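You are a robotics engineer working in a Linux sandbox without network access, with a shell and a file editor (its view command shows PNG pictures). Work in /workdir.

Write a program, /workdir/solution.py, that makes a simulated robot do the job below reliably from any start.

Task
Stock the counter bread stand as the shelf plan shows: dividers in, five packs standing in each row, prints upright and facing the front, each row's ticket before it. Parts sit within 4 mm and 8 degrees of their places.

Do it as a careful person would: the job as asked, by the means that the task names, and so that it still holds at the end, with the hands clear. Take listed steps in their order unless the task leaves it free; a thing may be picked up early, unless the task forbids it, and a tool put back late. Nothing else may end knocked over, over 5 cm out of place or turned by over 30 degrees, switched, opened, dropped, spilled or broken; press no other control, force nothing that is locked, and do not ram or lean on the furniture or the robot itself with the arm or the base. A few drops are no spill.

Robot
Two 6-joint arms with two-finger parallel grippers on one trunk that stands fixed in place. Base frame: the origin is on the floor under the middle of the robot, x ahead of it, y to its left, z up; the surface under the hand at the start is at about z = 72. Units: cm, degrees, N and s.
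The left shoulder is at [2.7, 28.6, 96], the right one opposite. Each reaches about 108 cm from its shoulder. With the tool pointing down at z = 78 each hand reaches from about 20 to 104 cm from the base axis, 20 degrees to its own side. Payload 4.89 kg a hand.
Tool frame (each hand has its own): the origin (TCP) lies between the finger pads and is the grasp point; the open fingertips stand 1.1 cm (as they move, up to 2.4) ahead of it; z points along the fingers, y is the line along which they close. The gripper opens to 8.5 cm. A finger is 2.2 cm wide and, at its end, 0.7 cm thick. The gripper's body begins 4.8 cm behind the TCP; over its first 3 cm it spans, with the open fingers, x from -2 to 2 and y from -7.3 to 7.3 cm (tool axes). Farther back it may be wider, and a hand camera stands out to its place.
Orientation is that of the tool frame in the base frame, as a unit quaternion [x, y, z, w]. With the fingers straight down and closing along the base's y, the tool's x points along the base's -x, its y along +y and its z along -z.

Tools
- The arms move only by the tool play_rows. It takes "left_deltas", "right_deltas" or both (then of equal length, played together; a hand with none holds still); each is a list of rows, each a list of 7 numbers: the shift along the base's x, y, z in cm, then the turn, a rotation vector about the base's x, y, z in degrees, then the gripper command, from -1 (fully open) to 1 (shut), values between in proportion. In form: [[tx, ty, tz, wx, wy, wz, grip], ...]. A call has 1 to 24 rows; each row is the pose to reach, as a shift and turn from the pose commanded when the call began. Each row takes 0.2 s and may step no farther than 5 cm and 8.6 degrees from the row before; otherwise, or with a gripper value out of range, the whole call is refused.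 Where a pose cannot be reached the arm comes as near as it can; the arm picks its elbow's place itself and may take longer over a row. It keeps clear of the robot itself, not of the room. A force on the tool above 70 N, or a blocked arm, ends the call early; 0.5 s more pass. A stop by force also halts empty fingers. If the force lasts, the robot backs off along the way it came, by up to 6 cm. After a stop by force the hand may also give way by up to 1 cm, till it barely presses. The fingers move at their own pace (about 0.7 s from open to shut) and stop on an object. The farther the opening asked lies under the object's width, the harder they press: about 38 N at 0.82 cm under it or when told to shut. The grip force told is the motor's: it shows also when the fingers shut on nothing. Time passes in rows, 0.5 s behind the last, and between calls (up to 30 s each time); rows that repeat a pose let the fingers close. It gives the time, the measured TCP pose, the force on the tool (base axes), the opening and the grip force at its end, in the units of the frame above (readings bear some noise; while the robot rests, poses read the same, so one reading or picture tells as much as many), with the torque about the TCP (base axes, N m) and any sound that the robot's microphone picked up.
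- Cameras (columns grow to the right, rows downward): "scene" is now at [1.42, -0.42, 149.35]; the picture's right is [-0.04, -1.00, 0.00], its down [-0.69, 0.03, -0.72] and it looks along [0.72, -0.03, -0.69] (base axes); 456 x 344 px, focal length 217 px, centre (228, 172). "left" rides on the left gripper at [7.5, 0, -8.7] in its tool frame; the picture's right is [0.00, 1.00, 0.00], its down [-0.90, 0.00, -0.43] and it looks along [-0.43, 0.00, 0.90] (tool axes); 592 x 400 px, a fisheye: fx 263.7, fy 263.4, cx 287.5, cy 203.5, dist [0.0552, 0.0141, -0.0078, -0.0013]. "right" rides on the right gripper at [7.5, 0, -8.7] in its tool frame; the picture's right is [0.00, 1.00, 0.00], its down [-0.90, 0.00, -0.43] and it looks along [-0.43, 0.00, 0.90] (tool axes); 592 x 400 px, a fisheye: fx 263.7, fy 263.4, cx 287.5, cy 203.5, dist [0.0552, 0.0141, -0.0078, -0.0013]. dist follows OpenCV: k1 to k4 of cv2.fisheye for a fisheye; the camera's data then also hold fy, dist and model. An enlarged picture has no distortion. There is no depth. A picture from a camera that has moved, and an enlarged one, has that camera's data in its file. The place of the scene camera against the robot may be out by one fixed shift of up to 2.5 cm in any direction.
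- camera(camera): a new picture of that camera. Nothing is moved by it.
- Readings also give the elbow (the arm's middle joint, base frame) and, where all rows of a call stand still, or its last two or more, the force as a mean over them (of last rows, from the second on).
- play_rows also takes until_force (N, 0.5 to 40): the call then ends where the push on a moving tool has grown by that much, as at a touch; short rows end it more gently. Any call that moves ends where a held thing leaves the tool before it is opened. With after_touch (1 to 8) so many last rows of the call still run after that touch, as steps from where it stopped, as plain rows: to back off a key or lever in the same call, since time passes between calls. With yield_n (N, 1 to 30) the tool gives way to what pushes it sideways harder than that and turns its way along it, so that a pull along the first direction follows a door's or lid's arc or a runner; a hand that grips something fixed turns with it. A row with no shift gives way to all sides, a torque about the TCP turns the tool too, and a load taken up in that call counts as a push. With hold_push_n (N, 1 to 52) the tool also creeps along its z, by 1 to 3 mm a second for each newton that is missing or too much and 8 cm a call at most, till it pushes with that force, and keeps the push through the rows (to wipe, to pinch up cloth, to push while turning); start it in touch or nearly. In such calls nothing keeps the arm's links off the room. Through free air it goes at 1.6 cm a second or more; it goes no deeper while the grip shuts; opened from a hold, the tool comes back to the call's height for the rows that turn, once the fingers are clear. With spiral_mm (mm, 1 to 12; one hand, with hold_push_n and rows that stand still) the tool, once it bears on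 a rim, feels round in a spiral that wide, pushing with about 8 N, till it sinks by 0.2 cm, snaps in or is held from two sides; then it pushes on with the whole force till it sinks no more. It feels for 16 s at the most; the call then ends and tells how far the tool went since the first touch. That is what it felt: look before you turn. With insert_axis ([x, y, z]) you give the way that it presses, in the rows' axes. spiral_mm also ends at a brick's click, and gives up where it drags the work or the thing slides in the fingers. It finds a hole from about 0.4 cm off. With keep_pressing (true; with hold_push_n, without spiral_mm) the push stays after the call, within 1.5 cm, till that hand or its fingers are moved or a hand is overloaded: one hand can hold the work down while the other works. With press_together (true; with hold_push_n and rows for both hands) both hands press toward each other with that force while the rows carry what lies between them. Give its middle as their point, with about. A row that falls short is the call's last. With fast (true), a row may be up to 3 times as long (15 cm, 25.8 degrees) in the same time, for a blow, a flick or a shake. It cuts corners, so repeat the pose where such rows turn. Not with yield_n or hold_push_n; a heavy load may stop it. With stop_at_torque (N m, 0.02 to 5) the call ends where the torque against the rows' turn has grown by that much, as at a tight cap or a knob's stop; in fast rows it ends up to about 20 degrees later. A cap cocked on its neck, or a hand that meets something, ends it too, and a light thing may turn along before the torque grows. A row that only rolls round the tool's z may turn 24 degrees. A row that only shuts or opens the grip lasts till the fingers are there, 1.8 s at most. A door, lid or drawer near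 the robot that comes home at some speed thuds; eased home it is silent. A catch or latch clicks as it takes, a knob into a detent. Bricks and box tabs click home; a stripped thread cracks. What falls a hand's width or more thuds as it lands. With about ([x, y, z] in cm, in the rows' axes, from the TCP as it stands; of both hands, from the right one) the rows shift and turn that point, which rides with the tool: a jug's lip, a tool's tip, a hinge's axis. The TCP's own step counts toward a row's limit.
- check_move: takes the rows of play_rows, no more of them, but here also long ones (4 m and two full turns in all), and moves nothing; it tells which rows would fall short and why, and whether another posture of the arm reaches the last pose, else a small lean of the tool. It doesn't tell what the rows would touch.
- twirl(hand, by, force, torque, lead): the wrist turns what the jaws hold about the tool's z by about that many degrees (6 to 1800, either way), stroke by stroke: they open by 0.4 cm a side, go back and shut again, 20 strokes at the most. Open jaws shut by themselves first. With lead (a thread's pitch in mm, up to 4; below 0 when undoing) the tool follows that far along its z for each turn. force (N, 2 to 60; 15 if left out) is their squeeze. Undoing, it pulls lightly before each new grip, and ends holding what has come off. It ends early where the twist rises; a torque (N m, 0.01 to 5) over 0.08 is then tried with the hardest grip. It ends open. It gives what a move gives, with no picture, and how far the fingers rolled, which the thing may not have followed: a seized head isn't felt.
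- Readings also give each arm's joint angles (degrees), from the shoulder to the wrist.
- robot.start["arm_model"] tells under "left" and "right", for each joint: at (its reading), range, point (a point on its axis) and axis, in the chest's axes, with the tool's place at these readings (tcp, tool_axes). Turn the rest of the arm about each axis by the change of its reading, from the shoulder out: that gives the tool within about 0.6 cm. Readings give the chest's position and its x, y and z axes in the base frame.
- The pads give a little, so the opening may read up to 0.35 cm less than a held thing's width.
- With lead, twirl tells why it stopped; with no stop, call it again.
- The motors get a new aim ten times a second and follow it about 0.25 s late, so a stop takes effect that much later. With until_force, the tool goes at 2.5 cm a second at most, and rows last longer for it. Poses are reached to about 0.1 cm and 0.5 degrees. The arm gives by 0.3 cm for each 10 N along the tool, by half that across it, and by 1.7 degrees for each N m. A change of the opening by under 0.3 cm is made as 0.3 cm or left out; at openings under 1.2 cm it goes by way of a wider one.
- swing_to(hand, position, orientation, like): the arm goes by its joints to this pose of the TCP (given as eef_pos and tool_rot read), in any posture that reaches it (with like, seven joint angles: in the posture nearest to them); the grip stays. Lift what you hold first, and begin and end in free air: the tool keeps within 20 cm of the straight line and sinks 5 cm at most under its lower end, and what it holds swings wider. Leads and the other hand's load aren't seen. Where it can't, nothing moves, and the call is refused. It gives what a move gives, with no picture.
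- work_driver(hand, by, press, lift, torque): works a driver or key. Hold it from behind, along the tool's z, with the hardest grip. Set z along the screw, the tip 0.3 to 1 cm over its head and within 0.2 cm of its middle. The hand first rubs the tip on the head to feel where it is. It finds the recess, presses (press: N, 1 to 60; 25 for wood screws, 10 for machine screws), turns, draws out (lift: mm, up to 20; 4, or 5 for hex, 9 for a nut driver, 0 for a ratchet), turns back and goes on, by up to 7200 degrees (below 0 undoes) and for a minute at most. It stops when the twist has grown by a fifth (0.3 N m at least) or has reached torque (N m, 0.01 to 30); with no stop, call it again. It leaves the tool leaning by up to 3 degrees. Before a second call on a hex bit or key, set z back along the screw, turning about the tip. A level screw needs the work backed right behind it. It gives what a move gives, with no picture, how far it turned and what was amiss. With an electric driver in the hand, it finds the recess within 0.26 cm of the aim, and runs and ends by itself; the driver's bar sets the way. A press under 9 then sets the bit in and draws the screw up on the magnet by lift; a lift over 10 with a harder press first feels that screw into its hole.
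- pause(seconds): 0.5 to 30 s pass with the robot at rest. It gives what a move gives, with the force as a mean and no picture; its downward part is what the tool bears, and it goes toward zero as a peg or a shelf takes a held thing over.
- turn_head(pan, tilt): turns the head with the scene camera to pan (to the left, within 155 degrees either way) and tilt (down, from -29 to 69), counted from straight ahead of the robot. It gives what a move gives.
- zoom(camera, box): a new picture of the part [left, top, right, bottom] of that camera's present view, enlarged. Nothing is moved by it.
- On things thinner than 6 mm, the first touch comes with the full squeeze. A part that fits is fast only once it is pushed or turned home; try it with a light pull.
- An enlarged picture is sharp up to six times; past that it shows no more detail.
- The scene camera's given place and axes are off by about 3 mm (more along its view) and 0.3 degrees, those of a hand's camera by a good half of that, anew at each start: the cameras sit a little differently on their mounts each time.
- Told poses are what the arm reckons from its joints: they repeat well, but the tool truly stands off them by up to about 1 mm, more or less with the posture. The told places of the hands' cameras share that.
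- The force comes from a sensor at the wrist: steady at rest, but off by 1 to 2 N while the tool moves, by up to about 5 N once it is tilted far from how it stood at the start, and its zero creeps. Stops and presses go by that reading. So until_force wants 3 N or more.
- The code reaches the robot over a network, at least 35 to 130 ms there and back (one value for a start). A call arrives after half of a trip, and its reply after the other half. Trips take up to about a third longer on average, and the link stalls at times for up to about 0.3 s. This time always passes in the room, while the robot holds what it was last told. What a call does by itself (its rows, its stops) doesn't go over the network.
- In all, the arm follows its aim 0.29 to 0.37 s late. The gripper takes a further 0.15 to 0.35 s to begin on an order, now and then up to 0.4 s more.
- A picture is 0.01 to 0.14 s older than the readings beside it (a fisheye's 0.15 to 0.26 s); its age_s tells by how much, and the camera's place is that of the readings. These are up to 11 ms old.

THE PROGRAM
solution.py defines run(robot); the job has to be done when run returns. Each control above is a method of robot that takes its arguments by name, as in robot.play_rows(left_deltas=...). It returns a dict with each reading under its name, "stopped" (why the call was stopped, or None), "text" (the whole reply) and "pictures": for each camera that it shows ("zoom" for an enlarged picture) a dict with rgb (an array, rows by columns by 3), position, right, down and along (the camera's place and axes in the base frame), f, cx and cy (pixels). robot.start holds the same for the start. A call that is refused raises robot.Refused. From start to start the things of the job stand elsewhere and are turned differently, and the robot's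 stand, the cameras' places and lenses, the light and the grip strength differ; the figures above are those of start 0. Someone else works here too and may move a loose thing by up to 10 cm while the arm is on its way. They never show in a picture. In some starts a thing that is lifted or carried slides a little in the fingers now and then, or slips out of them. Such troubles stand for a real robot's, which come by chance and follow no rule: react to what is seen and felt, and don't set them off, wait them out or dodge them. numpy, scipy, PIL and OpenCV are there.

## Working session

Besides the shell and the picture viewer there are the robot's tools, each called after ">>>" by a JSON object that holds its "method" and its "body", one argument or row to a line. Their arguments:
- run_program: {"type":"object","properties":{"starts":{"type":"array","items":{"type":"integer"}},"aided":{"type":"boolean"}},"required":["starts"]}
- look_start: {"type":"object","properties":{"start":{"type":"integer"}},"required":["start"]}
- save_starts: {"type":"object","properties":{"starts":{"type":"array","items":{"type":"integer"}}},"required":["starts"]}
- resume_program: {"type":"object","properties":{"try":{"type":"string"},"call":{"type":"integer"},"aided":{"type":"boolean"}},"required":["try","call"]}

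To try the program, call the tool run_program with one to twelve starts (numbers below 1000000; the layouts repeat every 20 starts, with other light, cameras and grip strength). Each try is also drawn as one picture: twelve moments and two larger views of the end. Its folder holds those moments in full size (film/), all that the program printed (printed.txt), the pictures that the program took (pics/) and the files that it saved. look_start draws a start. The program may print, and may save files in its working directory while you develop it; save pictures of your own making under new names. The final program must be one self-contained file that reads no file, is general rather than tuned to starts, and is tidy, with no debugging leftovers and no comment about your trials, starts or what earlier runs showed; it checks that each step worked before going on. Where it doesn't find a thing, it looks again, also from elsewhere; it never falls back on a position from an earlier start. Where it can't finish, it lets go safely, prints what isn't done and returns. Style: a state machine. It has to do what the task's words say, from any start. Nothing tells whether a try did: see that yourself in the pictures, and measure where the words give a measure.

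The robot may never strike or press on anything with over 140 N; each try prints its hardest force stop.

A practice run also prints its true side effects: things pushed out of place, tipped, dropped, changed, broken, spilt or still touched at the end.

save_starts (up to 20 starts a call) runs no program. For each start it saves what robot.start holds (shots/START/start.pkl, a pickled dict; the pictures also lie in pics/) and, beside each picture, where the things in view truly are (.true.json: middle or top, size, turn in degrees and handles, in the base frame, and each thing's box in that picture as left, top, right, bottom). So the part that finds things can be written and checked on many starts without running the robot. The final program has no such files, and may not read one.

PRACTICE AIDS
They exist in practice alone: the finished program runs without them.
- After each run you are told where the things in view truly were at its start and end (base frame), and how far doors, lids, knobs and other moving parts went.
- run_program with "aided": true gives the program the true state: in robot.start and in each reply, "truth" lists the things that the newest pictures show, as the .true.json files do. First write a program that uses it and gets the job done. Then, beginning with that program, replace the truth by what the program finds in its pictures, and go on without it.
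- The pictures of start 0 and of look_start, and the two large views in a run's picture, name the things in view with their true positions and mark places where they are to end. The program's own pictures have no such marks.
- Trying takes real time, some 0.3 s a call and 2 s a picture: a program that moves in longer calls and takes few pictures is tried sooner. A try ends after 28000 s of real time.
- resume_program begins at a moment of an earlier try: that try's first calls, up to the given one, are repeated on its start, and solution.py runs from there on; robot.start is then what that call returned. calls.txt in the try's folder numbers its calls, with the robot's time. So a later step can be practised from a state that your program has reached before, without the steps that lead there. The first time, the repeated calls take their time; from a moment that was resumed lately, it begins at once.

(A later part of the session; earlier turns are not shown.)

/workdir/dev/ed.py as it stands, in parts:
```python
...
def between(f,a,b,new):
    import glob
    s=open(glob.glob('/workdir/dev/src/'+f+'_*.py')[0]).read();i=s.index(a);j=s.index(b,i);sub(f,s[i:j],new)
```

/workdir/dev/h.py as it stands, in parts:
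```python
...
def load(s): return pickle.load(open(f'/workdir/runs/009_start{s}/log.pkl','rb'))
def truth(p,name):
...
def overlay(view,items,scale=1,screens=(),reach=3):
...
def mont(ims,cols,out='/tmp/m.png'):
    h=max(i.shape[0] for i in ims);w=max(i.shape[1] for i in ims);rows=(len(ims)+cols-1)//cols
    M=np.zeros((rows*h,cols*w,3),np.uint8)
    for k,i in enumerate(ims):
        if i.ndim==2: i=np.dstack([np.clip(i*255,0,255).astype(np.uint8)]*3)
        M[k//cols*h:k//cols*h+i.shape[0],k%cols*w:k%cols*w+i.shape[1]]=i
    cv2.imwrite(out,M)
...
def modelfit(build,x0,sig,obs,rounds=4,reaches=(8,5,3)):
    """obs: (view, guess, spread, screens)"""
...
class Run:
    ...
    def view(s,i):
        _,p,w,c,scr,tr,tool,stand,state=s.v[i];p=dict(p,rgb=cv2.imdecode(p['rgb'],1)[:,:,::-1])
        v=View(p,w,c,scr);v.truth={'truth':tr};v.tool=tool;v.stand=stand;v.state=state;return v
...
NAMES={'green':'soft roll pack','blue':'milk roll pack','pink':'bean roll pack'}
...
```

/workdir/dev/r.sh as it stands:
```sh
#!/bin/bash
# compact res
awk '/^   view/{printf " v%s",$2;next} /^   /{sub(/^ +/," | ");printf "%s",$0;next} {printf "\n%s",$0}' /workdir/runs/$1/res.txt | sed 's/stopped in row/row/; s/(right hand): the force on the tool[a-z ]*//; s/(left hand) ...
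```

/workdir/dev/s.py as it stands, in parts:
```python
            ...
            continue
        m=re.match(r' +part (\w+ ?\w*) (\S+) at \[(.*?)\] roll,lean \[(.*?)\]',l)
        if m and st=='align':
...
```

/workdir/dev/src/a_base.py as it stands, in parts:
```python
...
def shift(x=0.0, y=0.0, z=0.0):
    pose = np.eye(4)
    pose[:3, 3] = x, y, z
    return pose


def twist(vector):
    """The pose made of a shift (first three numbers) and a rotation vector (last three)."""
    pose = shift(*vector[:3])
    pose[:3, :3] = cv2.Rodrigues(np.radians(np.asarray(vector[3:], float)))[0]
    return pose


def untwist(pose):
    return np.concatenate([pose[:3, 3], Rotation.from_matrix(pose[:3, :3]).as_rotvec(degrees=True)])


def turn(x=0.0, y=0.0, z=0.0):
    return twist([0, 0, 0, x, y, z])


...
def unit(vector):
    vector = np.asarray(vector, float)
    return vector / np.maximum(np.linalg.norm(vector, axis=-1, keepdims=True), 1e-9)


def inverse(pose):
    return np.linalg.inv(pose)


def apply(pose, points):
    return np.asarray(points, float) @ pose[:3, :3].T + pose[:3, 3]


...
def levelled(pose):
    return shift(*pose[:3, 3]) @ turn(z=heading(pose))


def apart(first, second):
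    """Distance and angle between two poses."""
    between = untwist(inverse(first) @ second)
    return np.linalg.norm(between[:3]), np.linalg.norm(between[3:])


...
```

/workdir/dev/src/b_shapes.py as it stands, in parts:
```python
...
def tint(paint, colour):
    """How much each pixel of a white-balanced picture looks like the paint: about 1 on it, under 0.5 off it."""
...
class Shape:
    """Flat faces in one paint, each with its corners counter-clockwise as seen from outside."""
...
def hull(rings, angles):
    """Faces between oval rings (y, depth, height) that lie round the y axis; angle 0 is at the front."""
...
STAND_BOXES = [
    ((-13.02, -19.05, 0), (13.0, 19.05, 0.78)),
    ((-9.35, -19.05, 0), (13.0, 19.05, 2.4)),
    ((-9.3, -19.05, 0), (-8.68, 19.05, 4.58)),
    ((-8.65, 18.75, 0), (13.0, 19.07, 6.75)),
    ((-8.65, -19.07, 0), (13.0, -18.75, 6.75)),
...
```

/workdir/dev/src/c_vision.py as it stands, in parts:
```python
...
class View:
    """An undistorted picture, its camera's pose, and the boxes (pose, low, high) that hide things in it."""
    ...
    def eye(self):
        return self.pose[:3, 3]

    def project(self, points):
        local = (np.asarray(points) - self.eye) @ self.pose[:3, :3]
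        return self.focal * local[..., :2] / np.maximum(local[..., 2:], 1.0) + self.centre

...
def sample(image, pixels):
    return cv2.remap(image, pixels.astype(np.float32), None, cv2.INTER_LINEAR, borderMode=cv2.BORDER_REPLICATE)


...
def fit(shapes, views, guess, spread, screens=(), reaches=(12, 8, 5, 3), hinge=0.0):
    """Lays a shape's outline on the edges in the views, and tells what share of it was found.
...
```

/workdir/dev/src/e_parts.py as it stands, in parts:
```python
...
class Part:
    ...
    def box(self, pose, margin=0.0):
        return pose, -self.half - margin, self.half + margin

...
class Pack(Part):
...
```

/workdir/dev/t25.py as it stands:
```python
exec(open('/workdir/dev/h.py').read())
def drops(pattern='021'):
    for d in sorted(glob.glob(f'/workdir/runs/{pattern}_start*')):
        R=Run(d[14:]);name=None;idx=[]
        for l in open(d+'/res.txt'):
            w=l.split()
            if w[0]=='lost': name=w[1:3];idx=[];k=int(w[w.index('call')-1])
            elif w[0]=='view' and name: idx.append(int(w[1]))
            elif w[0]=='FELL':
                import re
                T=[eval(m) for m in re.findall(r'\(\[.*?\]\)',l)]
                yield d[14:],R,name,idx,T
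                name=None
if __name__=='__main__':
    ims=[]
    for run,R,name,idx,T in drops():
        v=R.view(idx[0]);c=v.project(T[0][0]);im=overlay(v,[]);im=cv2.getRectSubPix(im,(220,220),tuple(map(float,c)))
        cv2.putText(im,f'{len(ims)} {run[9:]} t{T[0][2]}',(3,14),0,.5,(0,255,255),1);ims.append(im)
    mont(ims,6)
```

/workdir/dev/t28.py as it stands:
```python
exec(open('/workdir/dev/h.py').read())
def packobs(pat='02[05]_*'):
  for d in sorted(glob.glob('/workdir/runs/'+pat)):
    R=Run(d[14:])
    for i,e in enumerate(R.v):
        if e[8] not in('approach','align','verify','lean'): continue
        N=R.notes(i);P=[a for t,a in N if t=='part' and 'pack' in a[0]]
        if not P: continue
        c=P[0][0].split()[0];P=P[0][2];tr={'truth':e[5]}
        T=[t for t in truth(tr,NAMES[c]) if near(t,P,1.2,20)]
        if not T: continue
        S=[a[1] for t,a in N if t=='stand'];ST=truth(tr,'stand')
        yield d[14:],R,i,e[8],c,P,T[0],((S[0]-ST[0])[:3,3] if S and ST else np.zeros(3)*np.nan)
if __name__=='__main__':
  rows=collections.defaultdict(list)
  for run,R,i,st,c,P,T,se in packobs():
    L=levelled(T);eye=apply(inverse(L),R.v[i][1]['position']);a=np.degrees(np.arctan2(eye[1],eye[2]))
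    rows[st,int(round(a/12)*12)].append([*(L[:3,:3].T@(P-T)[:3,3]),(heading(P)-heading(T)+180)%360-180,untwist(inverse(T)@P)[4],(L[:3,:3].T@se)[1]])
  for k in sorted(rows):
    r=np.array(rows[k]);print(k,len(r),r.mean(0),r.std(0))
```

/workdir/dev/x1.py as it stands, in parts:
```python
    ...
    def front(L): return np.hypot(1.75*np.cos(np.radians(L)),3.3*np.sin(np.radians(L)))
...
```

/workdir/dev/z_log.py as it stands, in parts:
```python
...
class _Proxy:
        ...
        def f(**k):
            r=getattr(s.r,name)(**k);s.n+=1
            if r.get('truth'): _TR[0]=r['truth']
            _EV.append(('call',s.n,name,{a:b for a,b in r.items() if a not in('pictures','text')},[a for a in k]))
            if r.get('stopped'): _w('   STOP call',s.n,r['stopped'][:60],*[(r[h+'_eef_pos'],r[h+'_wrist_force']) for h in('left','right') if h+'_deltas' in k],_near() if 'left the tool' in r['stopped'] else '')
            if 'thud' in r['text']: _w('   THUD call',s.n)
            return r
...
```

View /tmp/m.png

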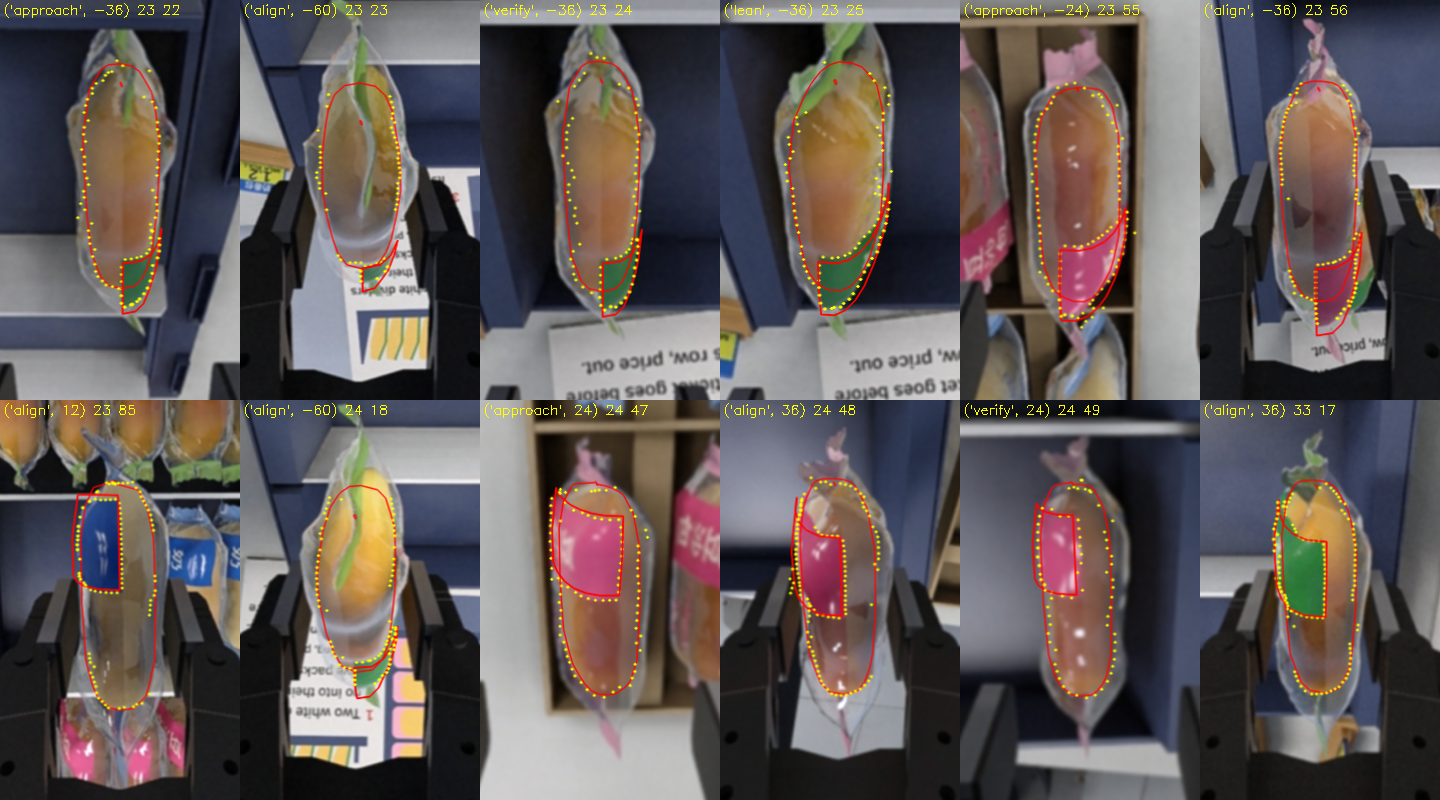

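```bash
cd /workdir/dev && nproc && cat > t30.py <<'E'
__name__='x'
exec(open('/workdir/dev/t28.py').read())
G=collections.defaultdict(list)
for run,R,i,st,c,P,T,se in packobs():
    L=levelled(T);eye=apply(inverse(L),R.v[i][1]['position']);k=(st,int(round(np.degrees(np.arctan2(eye[1],eye[2]))/12)*12))
    tt=[t for t in R.v[i][5] if np.allclose(t['centre'],T[:3,3])][0]
    G[k].append((run,R.v[i],st,c,T,k[1]))
rng=np.random.default_rng(0);O=[]
for k,g in G.items(): O+=[g[j] for j in rng.permutation(len(g))[:8 if len(g)<50 else 24]]
pickle.dump(O,open('/tmp/packobs.pkl','wb'));print(len(O))
E
python t30.py
cat > t31.py <<'E'
exec(open('/workdir/dev/h.py').read())
def mk(e):
    _,p,w,c,scr,tr,tool,stand,state=e;v=View(dict(p,rgb=cv2.imdecode(p['rgb'],1)[:,:,::-1]),w,c,scr);v.truth={'truth':tr};v.tool=tool;v.stand=stand;return v
O=[(run,mk(e),st,c,T,a) for run,e,st,c,T,a in pickle.load(open('/tmp/packobs.pkl','rb'))]
def hull2(rings, angles,x0,skew,z0,ex,slope):
    out, up = (np.sign(wave) * np.abs(wave.round(6)) ** ex for wave in (np.cos(np.radians(angles)), np.sin(np.radians(angles))))
    loops = [np.column_stack([x0+slope*y - depth * out, y + skew * out, z0+height * up]) for y, depth, height in rings]
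    return [[left[i], right[i], right[i + 1], left[i + 1]] for right, left in zip(loops, loops[1:]) for i in range(len(angles) - 1)]
def build(x):
    band=hull2([x[0:3],(2.35,x[3],x[4]),x[5:8]],np.linspace(-90,90,11),x[8],x[9],0,x[10],0)
    ys=[x[11],x[11]+.25*x[19],x[11]+.85*x[19],x[11]+1.9*x[19],.1,x[12]-1.9*x[19],x[12]-.85*x[19],x[12]-.25*x[19],x[12]]
    bun=hull2([(y,x[13]*s,x[14]*s) for y,s in zip(ys,(0.02, 0.6, 0.82, 0.96, 1, 0.96, 0.82, 0.6, 0.02))],np.linspace(0,360,17),x[15],0,x[16],x[17],x[18])
    return [Shape('c',band),Shape('cc',band,bun)]
if __name__=='__main__':
    obs=[]
    for run,v,st,c,T,a in O:
        v.tints['c']=v.tint(c);v.tints['cc']=v.tint((c,'crust'))
        scr=[(v.stand,*b) for b in STAND_BOXES] if st in('verify','lean') else []
        obs.append((v,T,[.05,.05,.04,.4,.6,.5],scr))
        if st=='approach' and T[2,3]<76.5:
            oth=[t for t in truth(v.truth,NAMES[c]) if t[2,3]<76.5]
            for t in oth:
                if 4<apart(t,T)[0]<6: obs.append((v,t,[.07,.05,.04,.4,.6,.5],[Pack(c).box(T)]))
    x0=[1,1.6,2.95,1.57,3.24,3.76,1.31,3.32,-.06,.06,.77,-4,4.25,1.36,2.8,-.06,0,.77,0,1]
    x,out=modelfit(build,x0,[.3]*18+[.02,.3],obs,4)
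    print(x.round(3).tolist())
E
time python t31.py
```

```text
2
241
0 [ 0.92  1.57  2.84  1.56  3.17  3.69  1.29  3.16 -0.02  0.08  0.75 -4.01  4.21  1.32  2.74 -0.01 -0.02  0.71  0.    0.9 ] med 0.85 share 0.63
1 [ 0.9   1.56  2.82  1.57  3.14  3.68  1.28  3.09 -0.01  0.07  0.76 -4.01  4.19  1.3   2.72 -0.   -0.03  0.68  0.    0.85] med 0.71 share 0.67
2 [ 0.9   1.55  2.82  1.57  3.13  3.67  1.27  3.07 -0.01  0.07  0.77 -4.    4.17  1.29  2.72  0.   -0.04  0.66  0.    0.82] med 0.66 share 0.67
3 [ 0.9   1.54  2.82  1.57  3.13  3.67  1.26  3.06 -0.01  0.06  0.78 -3.99  4.16  1.29  2.72  0.   -0.05  0.66  0.    0.8 ] med 0.66 share 0.67
sd [0.01 0.01 0.01 0.01 0.02 0.01 0.01 0.01 0.01 0.01 0.01 0.01 0.01 0.   0.02 0.   0.01 0.01 0.   0.01]
[0.897, 1.543, 2.819, 1.575, 3.13, 3.672, 1.263, 3.063, -0.012, 0.061, 0.779, -3.992, 4.165, 1.289, 2.717, 0.001, -0.051, 0.656, 0.004, 0.8]
real	0m41.749s
user	0m38.885s
sys	0m3.047s
```

```bash
cd /workdir/dev && cat > t32.py <<'E'
__name__='x'
exec(open('/workdir/dev/t31.py').read())
X=[0.897, 1.543, 2.819, 1.575, 3.13, 3.672, 1.263, 3.063, 0, 0.061, 0.779, -3.992, 4.165, 1.289, 2.717, 0., -0.051, 0.656, 0.0, 0.8]
sh=build(X);rows=collections.defaultdict(list);rng=np.random.default_rng(0);ims=[]
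for run,v,st,c,T,a in O:
    v.tints['c']=v.tint(c);v.tints['cc']=v.tint((c,'crust'));L=levelled(T)
    if st=='align': f=fit(sh,[v],T@twist([0,*rng.normal(0,.15,2),rng.normal(0,1),rng.normal(0,3),0]),[.03,.5,.5,4,12,.5],reaches=(24,12,6,4),hinge=.8)
    elif st=='approach': f=fit(sh,[v],T,[2,2,.1,.5,8,5])
    else: f=fit(sh,[v],T,[1,1,.05,1,10,5],[(v.stand,*b) for b in STAND_BOXES])
    P=f.pose;rows[st,a].append([*(L[:3,:3].T@(P-T)[:3,3]),*untwist(inverse(T)@P)[3:],f.share])
    rows['~'+c,st].append(rows[st,a][-1])
    if st=='align' and len(rows[st,a])<2 or st=='approach' and a in(-36,24) and len(rows[st,a])<2:
        sc=np.linalg.norm(v.eye-T[:3,3])/10.5
        im=overlay(v,[(s,T) for s in sh],sc,reach=5);q=(v.project(T[:3,3]+[0,0,.7])+.5)*sc
        im=cv2.getRectSubPix(im,(240,400),tuple(map(float,q)));cv2.putText(im,f'{st} {a} {run[9:]}',(3,14),0,.45,(0,255,255),1);ims.append(im)
for k in sorted(rows):
    r=np.array(rows[k]);print(k,len(r),r.mean(0),r.std(0)[:6])
mont(ims,6)
E
python t32.py
```

```text
('align', -72) 6 [-0.03 -0.32  0.02 -2.25  0.48  0.19  0.41] [0.03 0.2  0.04 0.72 1.86 0.22]
('align', -60) 8 [ 0.01 -0.16  0.03 -1.46  0.58 -0.04  0.53] [0.03 0.15 0.06 1.59 1.09 0.18]
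('align', -48) 8 [ 0.02  0.01  0.03  0.32 -0.95 -0.07  0.69] [0.04 0.1  0.06 0.47 0.59 0.13]
('align', -36) 8 [ 0.    0.04 -0.1   0.41  0.28 -0.25  0.56] [0.03 0.17 0.09 1.27 0.96 0.18]
('align', 0) 2 [-0.03  0.04 -0.07 -0.56  0.18 -0.13  0.77] [0.01 0.02 0.11 0.69 0.08 0.14]
('align', 12) 8 [ 0.02  0.08 -0.09 -0.54 -0.07 -0.33  0.73] [0.04 0.11 0.14 3.12 0.2  0.45]
('align', 24) 8 [ 0.05  0.08 -0.06  0.48 -0.5  -0.09  0.76] [0.02 0.08 0.11 0.42 0.84 0.17]
('align', 36) 24 [ 0.01 -0.08 -0.11 -0.79 -0.28 -0.11  0.64] [0.04 0.17 0.18 1.53 1.36 0.29]
('align', 48) 8 [ 0.01 -0.12 -0.11 -0.69  0.37 -0.35  0.52] [0.05 0.11 0.11 0.55 0.75 0.26]
('align', 60) 1 [ 0.04  0.1  -0.2   2.38  1.15  0.47  0.54] [0. 0. 0. 0. 0. 0.]
('approach', -36) 8 [ 0.02 -0.04  0.01  0.08 -0.   -0.09  0.73] [0.07 0.06 0.02 0.16 1.72 0.84]
('approach', -24) 7 [ 0.04 -0.12  0.03  0.18 -1.08 -0.9   0.66] [0.04 0.11 0.02 0.2  0.9  0.69]
('approach', 0) 2 [-0.05  0.02 -0.02 -0.22  1.53  0.67  0.78] [0.01 0.02 0.   0.03 0.41 0.11]
('approach', 12) 8 [-0.05  0.03  0.01  0.01  1.03  0.34  0.76] [0.03 0.06 0.02 0.07 0.56 0.27]
('approach', 24) 24 [-0.03  0.02 -0.    0.01  0.81 -0.01  0.75] [0.05 0.09 0.02 0.12 0.64 0.34]
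('approach', 36) 8 [-0.03  0.01  0.02  0.05  0.98 -0.22  0.69] [0.05 0.09 0.01 0.15 0.48 0.44]
('lean', -36) 7 [-0.01 -0.04 -0.   -0.1   0.95 -0.19  0.74] [0.05 0.06 0.01 0.18 0.51 0.68]
('lean', -24) 4 [-0.01 -0.12  0.01  0.03 -0.22 -1.23  0.7 ] [0.1  0.05 0.   0.33 1.61 0.63]
('lean', 0) 2 [-0.02 -0.   -0.   -0.45  1.64  0.3   0.81] [0.02 0.05 0.   0.18 0.65 0.27]
('lean', 12) 8 [-0.06  0.05  0.    0.05  1.46  0.34  0.84] [0.06 0.07 0.   0.25 0.38 0.54]
('lean', 24) 24 [-0.1  -0.02 -0.   -0.14  1.57  0.5   0.8 ] [0.07 0.11 0.01 0.19 0.45 0.42]
('lean', 36) 4 [-0.07 -0.03  0.01  0.22  0.94 -0.32  0.73] [0.07 0.1  0.01 0.19 0.48 0.4 ]
('verify', -36) 8 [-0.03 -0.    0.    0.09  1.18  0.39  0.74] [0.05 0.06 0.01 0.06 0.49 0.42]
('verify', -24) 4 [ 0.01 -0.03  0.   -0.    0.81  0.04  0.8 ] [0.09 0.03 0.01 0.08 0.87 0.49]
('verify', 0) 2 [ 0.01  0.08  0.01 -0.14 -0.81 -0.68  0.82] [0.04 0.03 0.   0.   1.25 0.34]
('verify', 12) 8 [0.02 0.03 0.01 0.24 0.35 0.49 0.85] [0.07 0.03 0.01 0.21 0.82 0.4 ]
('verify', 24) 24 [-0.01  0.02  0.   -0.05  0.63  0.24  0.78] [0.08 0.09 0.01 0.2  1.01 0.3 ]
('verify', 36) 8 [-0.05  0.06  0.    0.21  0.94  0.06  0.69] [0.06 0.07 0.   0.12 0.77 0.18]
('~blue', 'align') 30 [ 0.01 -0.09 -0.18 -0.91  0.14 -0.31  0.57] [0.04 0.16 0.12 1.85 0.97 0.26]
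('~blue', 'approach') 25 [-0.   -0.03 -0.    0.09  0.16 -0.36  0.7 ] [0.05 0.11 0.02 0.16 1.   0.6 ]
('~blue', 'lean') 19 [-0.06 -0.01 -0.    0.06  0.82 -0.19  0.74] [0.08 0.09 0.01 0.22 1.   0.74]
('~blue', 'verify') 22 [0.   0.03 0.   0.02 0.4  0.14 0.75] [0.07 0.07 0.01 0.2  0.85 0.31]
('~green', 'align') 46 [ 0.01 -0.05  0.01 -0.39 -0.23  0.    0.65] [0.04 0.19 0.1  1.56 1.3  0.25]
('~green', 'approach') 24 [-0.02 -0.    0.   -0.01  0.59  0.11  0.75] [0.07 0.08 0.02 0.15 1.17 0.6 ]
('~green', 'lean') 24 [-0.06 -0.03  0.   -0.19  1.48  0.4   0.8 ] [0.06 0.1  0.   0.21 0.5  0.58]
('~green', 'verify') 26 [-0.02  0.02  0.    0.07  0.7   0.29  0.79] [0.07 0.08 0.01 0.22 1.02 0.48]
('~pink', 'align') 5 [ 0.02  0.09  0.02  0.43  0.29 -0.2   0.65] [0.05 0.08 0.06 1.37 0.86 0.37]
('~pink', 'approach') 8 [-0.05  0.04  0.03  0.    1.58  0.18  0.75] [0.03 0.07 0.01 0.07 0.42 0.2 ]
('~pink', 'lean') 6 [-0.12 -0.03  0.   -0.03  1.83  0.27  0.83] [0.07 0.11 0.01 0.31 0.38 0.63]
('~pink', 'verify') 6 [-0.04  0.02  0.    0.08  1.57  0.24  0.79] [0.08 0.06 0.   0.15 0.49 0.34]
```

View /tmp/m.png

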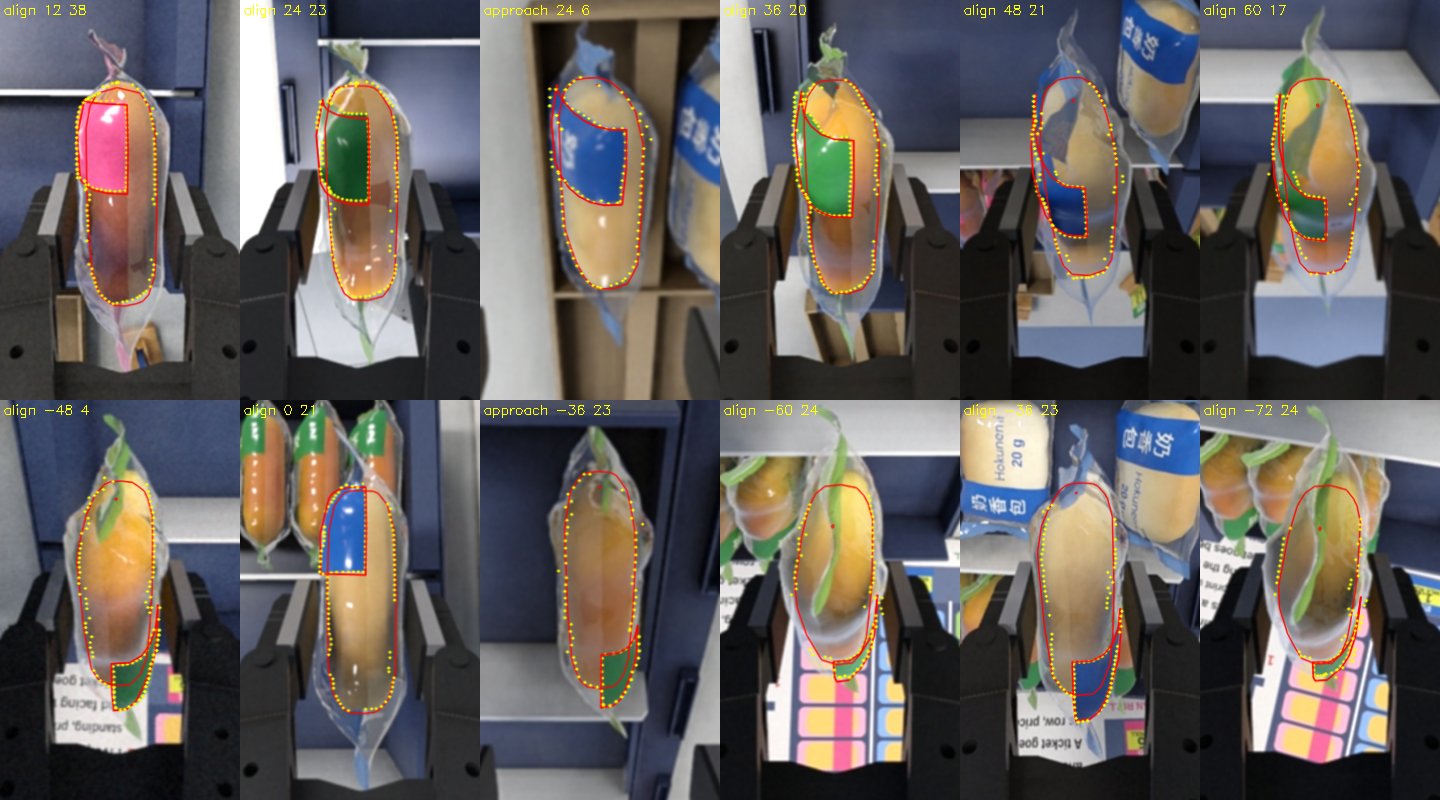

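```bash
cd /workdir/dev && PYTHONPATH=. python - <<'E'
from ed import *
between('src/b_shapes.py','def hull(','COLOURS = ','''def hull(rings, angles, roundness):
    """Faces between oval rings (y, depth, height) that lie round the y axis; angle 0 is at the front."""
    out, up = (np.sign(wave) * np.abs(wave.round(6)) ** roundness
               for wave in (np.cos(np.radians(angles)), np.sin(np.radians(angles))))
    loops = [np.column_stack([-depth * out, y + 0.06 * out, height * up]) for y, depth, height in rings]
    return [[left[i], right[i], right[i + 1], left[i + 1]]
            for right, left in zip(loops, loops[1:]) for i in range(len(angles) - 1)]


BAND = hull([(0.9, 1.54, 2.82), (2.35, 1.57, 3.13), (3.67, 1.26, 3.06)], np.linspace(-90, 90, 11), 0.78)
BUN = hull([(y, 1.29 * size, 2.69 * size) for y, size in zip(
    (-4.0, -3.8, -3.3, -2.47, 0.1, 2.65, 3.5, 3.97, 4.17), (0.02, 0.6, 0.82, 0.96, 1, 0.96, 0.82, 0.6, 0.02))],
    np.linspace(0, 360, 17), 0.66)
''')
E
cat ed.py; grep -n "COLOURS = " src/b_shapes.py
for r in 025_start31 025_start39 020_start0 020_start17; do echo $r; ./r.sh $r | grep -E "^(align|insert|verify) [a-z]* ticket" | sed 's/ call [0-9]* t [0-9.]*//; s/[a-z]* ticket//g; s/roll,lean//; s/STOP[^|]*|//' | cut -c1-200; done | head -60
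```

```text
def sub(f,a,b):
    import glob
    f=glob.glob('/workdir/dev/src/'+f+'_*.py')[0] if len(f)==1 else f
    s=open(f).read();assert s.count(a)==1,(f,a,s.count(a));open(f,'w').write(s.replace(a,b))
def between(f,a,b,new):
    import glob
    s=open(glob.glob('/workdir/dev/src/'+f+'_*.py')[0]).read();i=s.index(a);j=s.index(b,i);sub(f,s[i:j],new)
95:COLOURS = ("green", "blue", "pink")
025_start31
align  17 v83 | stand 0.92 [ 0. -0.03 0.01 -0.38] | part  0.84 at [-12.3 -1.21 14.55]  [0.4 0.1] yaw 0.1 err [-0.02 0.15 0.05] dyaw -0.3 truetilt 1
insert  17 |  in [-0.03 0.01 1.2 ] [ 1.6 -0.6 0.5] TRUE [-12.2 12.41 4.1 ] y0 t0 h[73.9, 78.3]
align  17 v84 | stand 0.92 [-0. -0.01 0.01 -0.39] | part  0.88 at [-12.19 -1.48 14.29]  [-0.1 -0.2] yaw -0.3 err [-0.03 0.01 -0.01] dyaw 0.3 truetilt 1
insert  17 |  in [-0.01 -0.05 -0.05] [ 1.1 -0.4 -0.2] TRUE [-12.21 12.71 3. ] y0 t1 h[72.8, 77.2]
verify  17 v85 | stand 0.9 [-0.02 -0.01 0.01 -0.41] | part  0.92 at [-12.29 12.71 2.97]  [0.1 0.8] yaw -0.2 err [-0.09 0. -0.03] dyaw -0.6 truetilt 0
align  18 v88 | stand 0.93 [ 0. -0.03 0.01 -0.38] | part  0.83 at [-12.34 -1.18 14.29]  [-0.1 0.1] yaw 0.0 err [-0.06 -0.01 -0.11] dyaw 0.7 truetilt 0
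insert  18 |  in [-0.04 0.02 -0.12] [ 1.6 -0.4 0.6] TRUE [-12.3 0. 3. ] y0 t0 h[72.8, 77.2]
verify  18 v89 | stand 0.68 [-0.01 0.02 0.01 -0.39] | part  0.9 at [-12.3 0.03 2.98]  [-0. 0.8] yaw -0.4 err [-0.01 0.04 -0.02] dyaw -0.8 truetilt 0
align  19 v92 | stand 0.96 [-0.03 -0.04 0. -0.48] | part  0.88 at [-12.26 -13.59 14.05]  [0. 0.2] yaw 0.0 
insert  19 |  in [ 0.03 -0.03 0.72] [0.8 0.2 1.4] 
align  19 v93 | stand 0.96 [-0.02 0.01 0. -0.47] | part  0.9 at [-12.23 -13.45 14.45]  [ 0. -0.3] yaw -0.1 
insert  19 |  in [0.04 0.04 0.77] [ 1.4 -1.2 0.2] 
align  19 v94 | stand 0.96 [-0.04 -0.02 0. -0.45] | part  0.92 at [-12.25 -13.42 14.52]  [ 0.2 -0.3] yaw -0.1 
insert  19 | in [ 0.04 0.08 -0.18] [0.1 2.5 4.8] 
verify  19 v95 | stand 0.89 [-0.04 0.01 0. -0.46] | part  0.92 at [-12.25 -12.56 3.01]  [0.1 0.3] yaw -0.2 
025_start39
align  16 v102 | stand 0.78 [-0.1 -0.23 0.04 -0.3 ] | part  0.83 at [-12.19 -0.88 14.6 ]  [ 0.1 -0.4] yaw 1.0 err [-0.14 -0.19 0.2 ] dyaw 0.7 truetilt 0
insert  16 |  in [ 0.01 -0.02 0.2 ] [-0.2 0.2 1.8] TRUE [-12.22 12.59 3. ] y0 t0 h[72.8, 77.2]
verify  16 v103 | stand 0.87 [-0.19 -0.23 0. -0.46] | part  0.91 at [-12.27 12.6 3.03]  [0.1 0.7] yaw -0.8 err [-0.2 -0.19 0.03] dyaw -0.3 truetilt 0
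align  17 v106 | stand 0.96 [-0.15 -0.31 -0. -0.56] | part  0.76 at [-12.46 5.35 14.51]  [ 0. -0.5] yaw 0.8 err [-0.12 -0.3 0.01] dyaw 0.2 truetilt 0
insert  17 |  in [-0. -0.04 0.05] [0.8 0.1 2. ] TRUE [-12.31 -0.07 3. ] y0 t0 h[72.8, 77.2]
verify  17 v107 | stand 0.81 [-0.18 -0.28 -0. -0.61] | part  0.93 at [-12.24 -0.01 2.96]  [0. 0.1] yaw -0.6 err [-0.11 -0.2 -0.04] dyaw -0.2 truetilt 0
align  18 v110 | stand 0.93 [-0.06 0.06 0.03 -0.7 ] | part  0.91 at [-12.27 3.4 14.4 ]  [-0.1 0.2] yaw 1.1 
insert  18 |  in [0.08 0.03 0.83] [ 1.3 0.2 -0.2] 
align  18 v111 | stand 0.89 [-0.07 0.05 0.03 -0.66] | part  0.89 at [-12.24 3.83 14.34]  [ 0.2 -0. ] yaw -0.4 
insert  18 |  in [ 0.06 -0.05 0.92] [ 0.4 -0.3 1.6] 
align  18 v112 | stand 0.85 [-0.09 0.07 0.03 -0.66] | part  0.92 at [-12.2 3.73 14.42]  [0.1 0.3] yaw 0.3 
insert  18 |  in [0.06 0.09 1.01] [1.6 2.5 2.9] 
align  18 v113 | stand 0.85 [-0.09 0.06 0.03 -0.69] | part  0.92 at [-12.19 3.82 14.39]  [-0.1 0.1] yaw -0.2 
insert  18 |  in [-0.07 0. 0.89] [ 0.3 -0.3 0.7] 
align  18 v114 | stand 0.91 [-0.09 0.06 0.04 -0.68] | part  0.92 at [-12.07 3.85 14.39]  [0.1 0.1] yaw 0.0 
insert  18 |  in [ 0.08 -0.03 1.2 ] [ 0. -0.9 2.7] 
align  18 v115 | stand 0.85 [-0.1 0.05 0.03 -0.68] | part  0.89 at [-12.46 3.84 14.38]  [-0.3 0.1] yaw -0.1 
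insert  18 |  in [0.06 0.07 0.08] [ 0.4 -0.3 1.9] 
verify  18 v116 | stand 0.95 [-0.03 0.15 0.04 -0.54] | part  0.53 at [-12.25 -12.64 3.01]  [-0. 0.2] yaw -0.1 
020_start0
align  17 v84 | stand 0.96 [0.05 0.11 0. 0.28] | part  0.89 at [-12.16 1.76 14.12]  [-0.4 -0.1] yaw 0.1 err [-0.02 0.06 -0.18] dyaw 0.4 truetilt 1
insert  17 | in [ 0.05 -0.02 -0.18] [-1.4 1.1 3.3] TRUE [-12.18 12.64 3. ] y0 t0 h[72.8, 77.2]
verify  17 v85 | stand 0.9 [ 0.08 0.11 -0. 0.23] | part  0.93 at [-12.24 12.61 2.97]  [-0. 0.5] yaw 0.1 err [ 0.03 0.09 -0.03] dyaw 0.3 truetilt 0
align  18 v88 | stand 0.81 [0.26 0.04 0.02 0.04] | part  0.89 at [-12.42 -3.67 14.16]  [ 0.5 -0.1] yaw 0.3 err [ 0.06 0.14 -0.24] dyaw 0.4 truetilt 0
insert  18 |  in [-0.02 0. 0.87] [-0.8 -0.6 -1.6] TRUE [-12.05 -12.69 4.1 ] y0 t0 h[73.9, 78.3]
align  18 v89 | stand 0.82 [ 0.22 0.05 0.03 -0.06] | part  0.89 at [-12.21 -3.71 14.29]  [0. 0.1] yaw -0.2 err [ 0.02 0.12 -0.31] dyaw -0.2 truetilt 0
insert  18 |  in [-0.04 -0.04 0.61] [-1.3 -0.6 -2.6] TRUE [-12.04 -12.51 3.9 ] y0 t0 h[73.7, 78.1]
align  18 v90 | stand 0.81 [ 0.24 0.09 0.03 -0.05] | part  0.85 at [-12.3 -3.68 14.39]  [-0.1 0. ] yaw -0.2 err [ 0.05 0.19 -0.31] dyaw -0.3 truetilt 0
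insert  18 |  in [-0.05 0.17 0.58] [-1.5 1. -1.7] TRUE [-12.13 -12.72 3.9 ] y0 t0 h[73.7, 78.1]
verify  18 v91 | stand 0.9 [ 0.13 0.02 0.08 -0.17] | part  0.93 at [-12.24 -12.61 2.95]  [-0. 0.1] yaw 0.3 err [-0. 0.05 -0.05] dyaw 0.1 truetilt 0
align  18 v93 | stand 0.94 [0.07 0.08 0.02 0.33] | part  0.92 at [-12.13 -1.15 14.3 ]  [ 0. -0.3] yaw -0.6 err [-0.01 0.01 -0.2 ] dyaw 0.8 truetilt 0
insert  18 | in [ 0.01 -0.02 -0.15] [-1.5 -1.6 4.7] TRUE [-12.15 0.11 3. ] y0 t1 h[72.8, 77.2]
verify  18 v94 | stand 0.68 [0.06 0.13 0. 0.26] | part  0.93 at [-12.24 0.08 2.99]  [0.1 0.3] yaw -0.4 err [ 0.06 0.13 -0.01] dyaw -0.1 truetilt 0
align  19 v97 | stand 0.94 [ 0.04 0.08 -0. 0.07] | part  0.91 at [-12.24 -7.29 14.24]  [-0.1 -0.3] yaw -0.0 
insert  19 | in [-0.02 -0.02 -0.17] [-1.7 0.5 4.2] 
verify  19 v98 | stand 0.91 [ 0.04 0.07 -0. 0.06] | part  0.93 at [-12.25 -12.61 2.97]  [0. 0.1] yaw -0.1 
020_start17
align  17 v76 | stand 0.83 [0.15 0.1 0.05 0.54] | part  0.9 at [-12.32 6.18 14.4 ]  [-0. -1.] yaw -0.2 err [-0.02 -0.02 -0. ] dyaw 0.3 truetilt 1
insert  17 |  in [-0.08 -0.02 0.01] [-0.3 0.6 -0.5] TRUE [-12.2 12.7 3. ] y0 t2 h[72.8, 77.2]
verify  17 v77 | stand 0.79 [0.16 0.1 0.05 0.39] | part  0.88 at [-12.34 12.58 2.95]  [ 0.1 -0.2] yaw 0.3 err [ 0.15 0.01 -0.05] dyaw 0.7 truetilt 0
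align  18 v80 | stand 0.83 [0.16 0.11 0.05 0.47] | part  0.59 at [-12.26 6.31 14.37]  [-0.3 -0.5] yaw 0.3 err [ 0.16 0.03 -0.03] dyaw -0.2 truetilt 0
insert  18 |  in [-0.02 -0.03 -0.05] [-0.2 0.3 -0.2] TRUE [-12.2 0.09 3. ] y0 t1 h[72.8, 77.2]
verify  18 v81 | stand 0.91 [0.14 0.08 0.07 0.48] | part  0.89 at [-12.3 -0. 2.96]  [-0.1 -0.2] yaw 0.0 err [ 0.15 0.09 -0.04] dyaw 0.5 truetilt 0Traceback (most recent call last):
  File "<stdin>", line 2, in <module>
  File "/workdir/dev/ed.py", line 7, in between
    s=open(glob.glob('/workdir/dev/src/'+f+'_*.py')[0]).read();i=s.index(a);j=s.index(b,i);sub(f,s[i:j],new)
           ~~~~~~~~~~~~~~~~~~~~~~~~~~~~~~~~~~~~~~~~^^^
IndexError: list index out of range
```

```bash
cd /workdir/dev && PYTHONPATH=. python - <<'E'
from ed import *
between('b','def hull(','COLOURS = ','''def hull(rings, angles, roundness):
    """Faces between oval rings (y, depth, height) that lie round the y axis; angle 0 is at the front."""
    out, up = (np.sign(wave) * np.abs(wave.round(6)) ** roundness
               for wave in (np.cos(np.radians(angles)), np.sin(np.radians(angles))))
    loops = [np.column_stack([-depth * out, y + 0.06 * out, height * up]) for y, depth, height in rings]
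    return [[left[i], right[i], right[i + 1], left[i + 1]]
            for right, left in zip(loops, loops[1:]) for i in range(len(angles) - 1)]


BAND = hull([(0.9, 1.54, 2.82), (2.35, 1.57, 3.13), (3.67, 1.26, 3.06)], np.linspace(-90, 90, 11), 0.78)
BUN = hull([(y, 1.29 * size, 2.69 * size) for y, size in zip(
    (-4.0, -3.8, -3.3, -2.47, 0.1, 2.65, 3.5, 3.97, 4.17), (0.02, 0.6, 0.82, 0.96, 1, 0.96, 0.82, 0.6, 0.02))],
    np.linspace(0, 360, 17), 0.66)
''')
E
for r in 025_start30 025_start23 020_start5; do echo $r; ./r.sh $r | grep -E "^(approach|align|perch|feel_wall|insert|verify) divider" | sed 's/ call [0-9]* t [0-9.]*//; s/divider//g; s/roll,lean//; s/STOP[^|]*|//; /^approach/s/| part.*//; s/truetilt.*//' | cut -c1-180; done | head -70
```

```text
025_start30
approach  0 | leg right [0. 0. 0.] [1.9 6.3 4.9] v10 
align  0 v11 | stand 0.93 [-0.04 -0.08 0. -0.35] | part  0.77 at [ 1.9 0.14 14.43]  [0.3 0. ] yaw -0.0 err [-0.35 0.01 0.03] dyaw -0.4 
perch  0 |  sag 0.32 [-0.1 1.2 0.8] TRUE [1.52 6.21 6. ] y0 t6 h[74.4, 81.7]
feel_wall  0 |  wall -0.63 [0.8 2.1 0.8]
insert  0 |  in [-0.45 0.08 2.9 ] [2.9 1. 2.1] TRUE [1.62 6.22 8.1 ] y0 t7 h[76.3, 83.8]
align  0 v12 | stand 0.94 [-0.03 -0.07 -0. -0.34] | part  0.77 at [ 1.24 0.01 14.42]  [0.1 0.1] yaw 0.2 err [-0.71 0.03 -0.08] dyaw -0.1 
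perch  0 |  sag 0.1 [-0.7 0.3 0.1] TRUE [1.72 6.23 5.9 ] y0 t5 h[74.4, 81.4]
feel_wall  0 |  wall -0.56 [-0.3 0.4 0.7]
insert  0 | in [-0.01 0.05 -0.1 ] [-0.5 2.6 3.2] TRUE [1.82 6.24 4.9 ] y0 t0 h[74.4, 79.4]
verify  0 v13 | stand 0.81 [-0.07 -0.04 -0.02 -0.53] | part  0.94 at [1.93 6.29 4.91]  [-0. 0.] yaw 0.2 err [0.06 0.01 0.01] dyaw -0.3 
approach  1 | leg right [0. 0. 0.] [ 1.9 -6.3 4.9] v14 
align  1 v15 | stand 0.91 [-0.04 -0.11 0. -0.33] | part  0.84 at [ 1.25 0.11 14.44]  [0.1 0.3] yaw -0.0 err [ 0.1 -0.02 0.04] dyaw -0.3 
perch  1 |  sag 0.35 [0.6 1. 1.5] TRUE [ 1. -6.33 6. ] y0 t6 h[74.4, 81.7]
feel_wall  1 |  wall -0.31 [0.3 1.6 0.9]
insert  1 |  in [0.12 0.07 0.62] [3. 4.1 0.6] TRUE [ 1.51 -6.37 5.9 ] y0 t6 h[74.4, 81.5]
align  1 v16 | stand 0.92 [-0.04 -0.11 -0.01 -0.36] | part  0.82 at [ 1.54 0. 14.44]  [ 0.2 -0.1] yaw -0.1 err [ 0.08 0.04 -0.36] dyaw -0.4 
perch  1 |  sag -0.13 [-0.4 1. 1.9] TRUE [ 0.91 -6.34 6. ] y0 t6 h[74.4, 81.7]
feel_wall  1 |  wall 0.3 [-0.2 1.5 1.4]
insert  1 | in [-0.04 0.07 -0.21] [-3.5 4.3 3. ] TRUE [ 1.91 -6.33 5.1 ] y0 t0 h[74.6, 79.6]
verify  1 v17 | stand 0.77 [-0.05 -0.11 -0.05 -0.26] | part  0.95 at [ 1.97 -6.23 4.9 ]  [-0. 0.] yaw 0.0 err [ 0.02 -0.01 0. ] dyaw -0.2 
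025_start23
approach  0 | leg right [ 0. -15. 0.] [1.9 6.3 4.9] v9 
align  0 v10 | stand 0.86 [-0.08 0.07 -0.01 -0.22] | part  0.75 at [ 1.99 0.12 14.38]  [ 0.2 -0.2] yaw -179.5 err [-0.22 0.02 -0.02] dyaw 0.2 
perch  0 |  sag 0.52 [-0.4 -0.5 1.2] TRUE [0.89 6.36 6.3 ] y-179 t5 h[74.9, 81.7]
feel_wall  0 |  wall 0.26 [ 0. 1.2 -0.4]
insert  0 | in [-0.02 0.14 -0.03] [-0.2 3.7 4.4] TRUE [1.81 6.32 5.1 ] y-179 t1 h[74.4, 79.9]
verify  0 v11 | stand 0.67 [-0.06 -0.01 0.02 -0.18] | part  0.97 at [1.93 6.31 4.89]  [0. 0.] yaw -179.7 err [-0.06 0.02 -0.01] dyaw 0.2 
approach  1 | leg right [0. 0. 0.] [ 1.9 -6.3 4.9] v12 
align  1 v13 | stand 0.81 [-0.08 0.14 -0.03 0.29] | part  0.84 at [ 2.08 -0.14 14.47]  [0.1 0.2] yaw -0.1 err [-0.03 -0.04 0.07] dyaw 0.2 
perch  1 |  sag 0.39 [-0.2 -0.4 1. ] TRUE [ 1.06 -6.21 6.1 ] y0 t6 h[74.5, 81.7]
feel_wall  1 |  wall -0.32 [-2.4 0.7 -0.2]
insert  1 |  in [0.08 0.56 2.92] [-1.4 1. 0.1] TRUE [ 1.06 -6.21 8.2 ] y0 t5 h[76.6, 83.7]
align  1 v14 | stand 0.81 [-0.02 0.15 -0.03 0.29] | part  0.84 at [ 1.42 -0.04 14.39]  [ 0. -0.] yaw 0.1 err [ 0. -0.02 -0.31] dyaw 0.4 
perch  1 |  sag 0.01 [ 0.1 -0.2 0.5] TRUE [ 1.06 -6.21 6. ] y0 t6 h[74.4, 81.7]
feel_wall  1 |  wall -0.42 [-2.2 0.3 -0.6]
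insert  1 |  in [0.13 0.6 2.79] [-3.5 0.4 0.1] TRUE [ 1.05 -6.11 8.1 ] y-1 t6 h[76.6, 83.6]
align  1 v15 | stand 0.81 [-0.02 0.15 -0.05 0.3 ] | part  0.86 at [ 1.4 -0.03 14.38]  [-0.1 -0.1] yaw 0.4 err [-0.02 -0.02 -0.32] dyaw -0.3 
perch  1 |  sag 5.86 [ 0.5 0.3 -0.3] TRUE [ 1.11 -5.9 11.9 ] y0 t7 h[80.1, 87.7]
align  1 v16 | stand 0.8 [-0.06 0.16 -0.03 0.29] | part  0.86 at [ 1.95 -0.02 14.38]  [0.2 0.1] yaw 0.2 err [-0.01 0.01 -0.32] dyaw 0.5 
perch  1 |  sag -0.0 [0.1 0. 1.6] TRUE [ 1.08 -6.31 6.1 ] y0 t6 h[74.4, 81.7]
feel_wall  1 |  wall 0.14 [0.3 1.7 0. ]
insert  1 | in [ 0.05 0.1 -0.13] [0.3 3.2 3.5] TRUE [ 1.89 -6.27 5.1 ] y0 t1 h[74.4, 79.8]
verify  1 v17 | stand 0.68 [-0.09 0.05 0.04 0.21] | part  0.97 at [ 1.99 -6.33 4.9 ]  [0. 0.] yaw 0.0 err [ 0.01 -0.01 -0. ] dyaw 0.2 
020_start5
approach  0 | leg right [0. 0. 0.] [1.9 6.3 4.9] v7 
align  0 v8 | stand 0.93 [ 0.24 -0.08 -0.01 -0.17] | part  0.79 at [ 1.91 -0.09 14.47]  [0.1 0.3] yaw 0.4 err [ 0.35 -0.04 -0.03] dyaw 0.2 
perch  0 |  sag 0.28 [-0.4 0.3 0. ] TRUE [1.09 6.28 6. ] y0 t6 h[74.4, 81.7]
feel_wall  0 |  wall -0.13 [-0.5 1.4 0.4]
insert  0 |  in [0.05 0.04 0.65] [0.1 4.4 1.4] TRUE [1.79 6.27 5.9 ] y0 t3 h[74.9, 80.9]
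align  0 v9 | stand 0.93 [ 0.24 -0.09 -0. -0.19] | part  0.86 at [ 1.71 -0.12 14.39]  [-0.2 0.3] yaw 0.1 err [ 0.25 -0.08 -0.41] dyaw -0.1 
perch  0 |  sag -0.09 [-0.1 -0.2 -0.1] TRUE [1.19 6.28 6. ] y0 t6 h[74.4, 81.6]
feel_wall  0 |  wall 0.07 [-1.4 0.3 -0.2]
insert  0 | in [-0.05 0.05 -0.18] [-2.5 4.3 1.5] TRUE [1.89 6.27 5.1 ] y0 t1 h[74.5, 79.7]
verify  0 v10 | stand 0.8 [ 0.21 -0.06 -0.02 -0.34] | part  0.97 at [1.95 6.3 4.91]  [-0. 0.] yaw 0.1 err [ 0.29 -0.14 0.01] dyaw -0.2 
approach  1 | leg right [0. 0. 0.] [ 1.9 -6.3 4.9] v11 
align  1 v12 | stand 0.92 [ 0.24 -0.14 -0.02 -0.22] | part  0.77 at [ 1.91 -0.01 14.36]  [0.1 0.2] yaw 0.1 err [ 0.35 -0.03 -0.04] dyaw -0.1 
perch  1 |  sag 0.25 [-0.9 0.9 0.7] TRUE [ 1.01 -6.31 6. ] y0 t6 h[74.4, 81.7]
feel_wall  1 |  wall -0.29 [-0.3 1.6 -0.4]
insert  1 |  in [0.07 0.09 0.98] [ 0.8 3.2 -0.8] TRUE [ 1.61 -6.32 6. ] y0 t5 h[74.6, 81.4]
align  1 v13 | stand 0.93 [ 0.21 -0.11 -0.02 -0.23] | part  0.86 at [ 1.58 -0.15 14.4 ]  [-0. -0.1] yaw 0.3 err [ 0.29 -0.04 -0.1 ] dyaw 0.1 
perch  1 |  sag 0.17 [-0.5 0.6 0.8] TRUE [ 1.12 -6.32 6. ] y0 t6 h[74.4, 81.6]
feel_wall  1 |  wall 0.19 [-1.3 0.4 0.5]
insert  1 | in [-0.03 0.05 -0.13] [-1.6 3.6 2.8] TRUE [ 1.92 -6.33 4.9 ] y0 t0 h[74.4, 79.4]
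verify  1 v14 | stand 0.79 [ 0.25 -0.16 -0.06 -0.29] | part  0.97 at [ 1.98 -6.25 4.91]  [-0. 0.] yaw 0.1 err [ 0.3 -0.08 0.01] dyaw -0.1 
```

```bash
cd /workdir/dev && cat > t33.py <<'E'
__name__='x'
exec(open('t25.py').read())
D=list(drops());ims=[]
for k in (3,6,12,15,16,21,4,17):
    run,R,name,idx,T=D[k];c,yaw,tilt,_=T[0];P=shift(*c)@turn(z=yaw+90)@turn(y=90-tilt)
    V=[R.view(i) for i in idx[:3]];v=max(V,key=lambda v:abs(unit(apply(inverse(P),v.eye))[0]))
    y,z=np.meshgrid(np.arange(-7,7,.04),np.arange(4.4,-4.4,-.04));s=1 if tilt>90 else -1
    x=s*1.6*np.clip(1-abs(z/3.2)**2.6,0,1)**(1/2.6)*np.interp(abs(y),[0,2.5,3.7,5],[1,1,.8,0])
    im=np.clip(sample(v.colour,v.project(apply(P,np.stack([x,y,z],-1))))*200,0,255).astype(np.uint8)[:,:,::-1].copy()
    for a in range(-6,7):
        for b in range(-4,5): cv2.circle(im,(int((a+7)*25),int((4.4-b)*25)),1 if a or b else 3,(0,0,255),-1)
    ims.append(im)
mont(ims,4)
E
python t33.py
```

```text
(no output)
```

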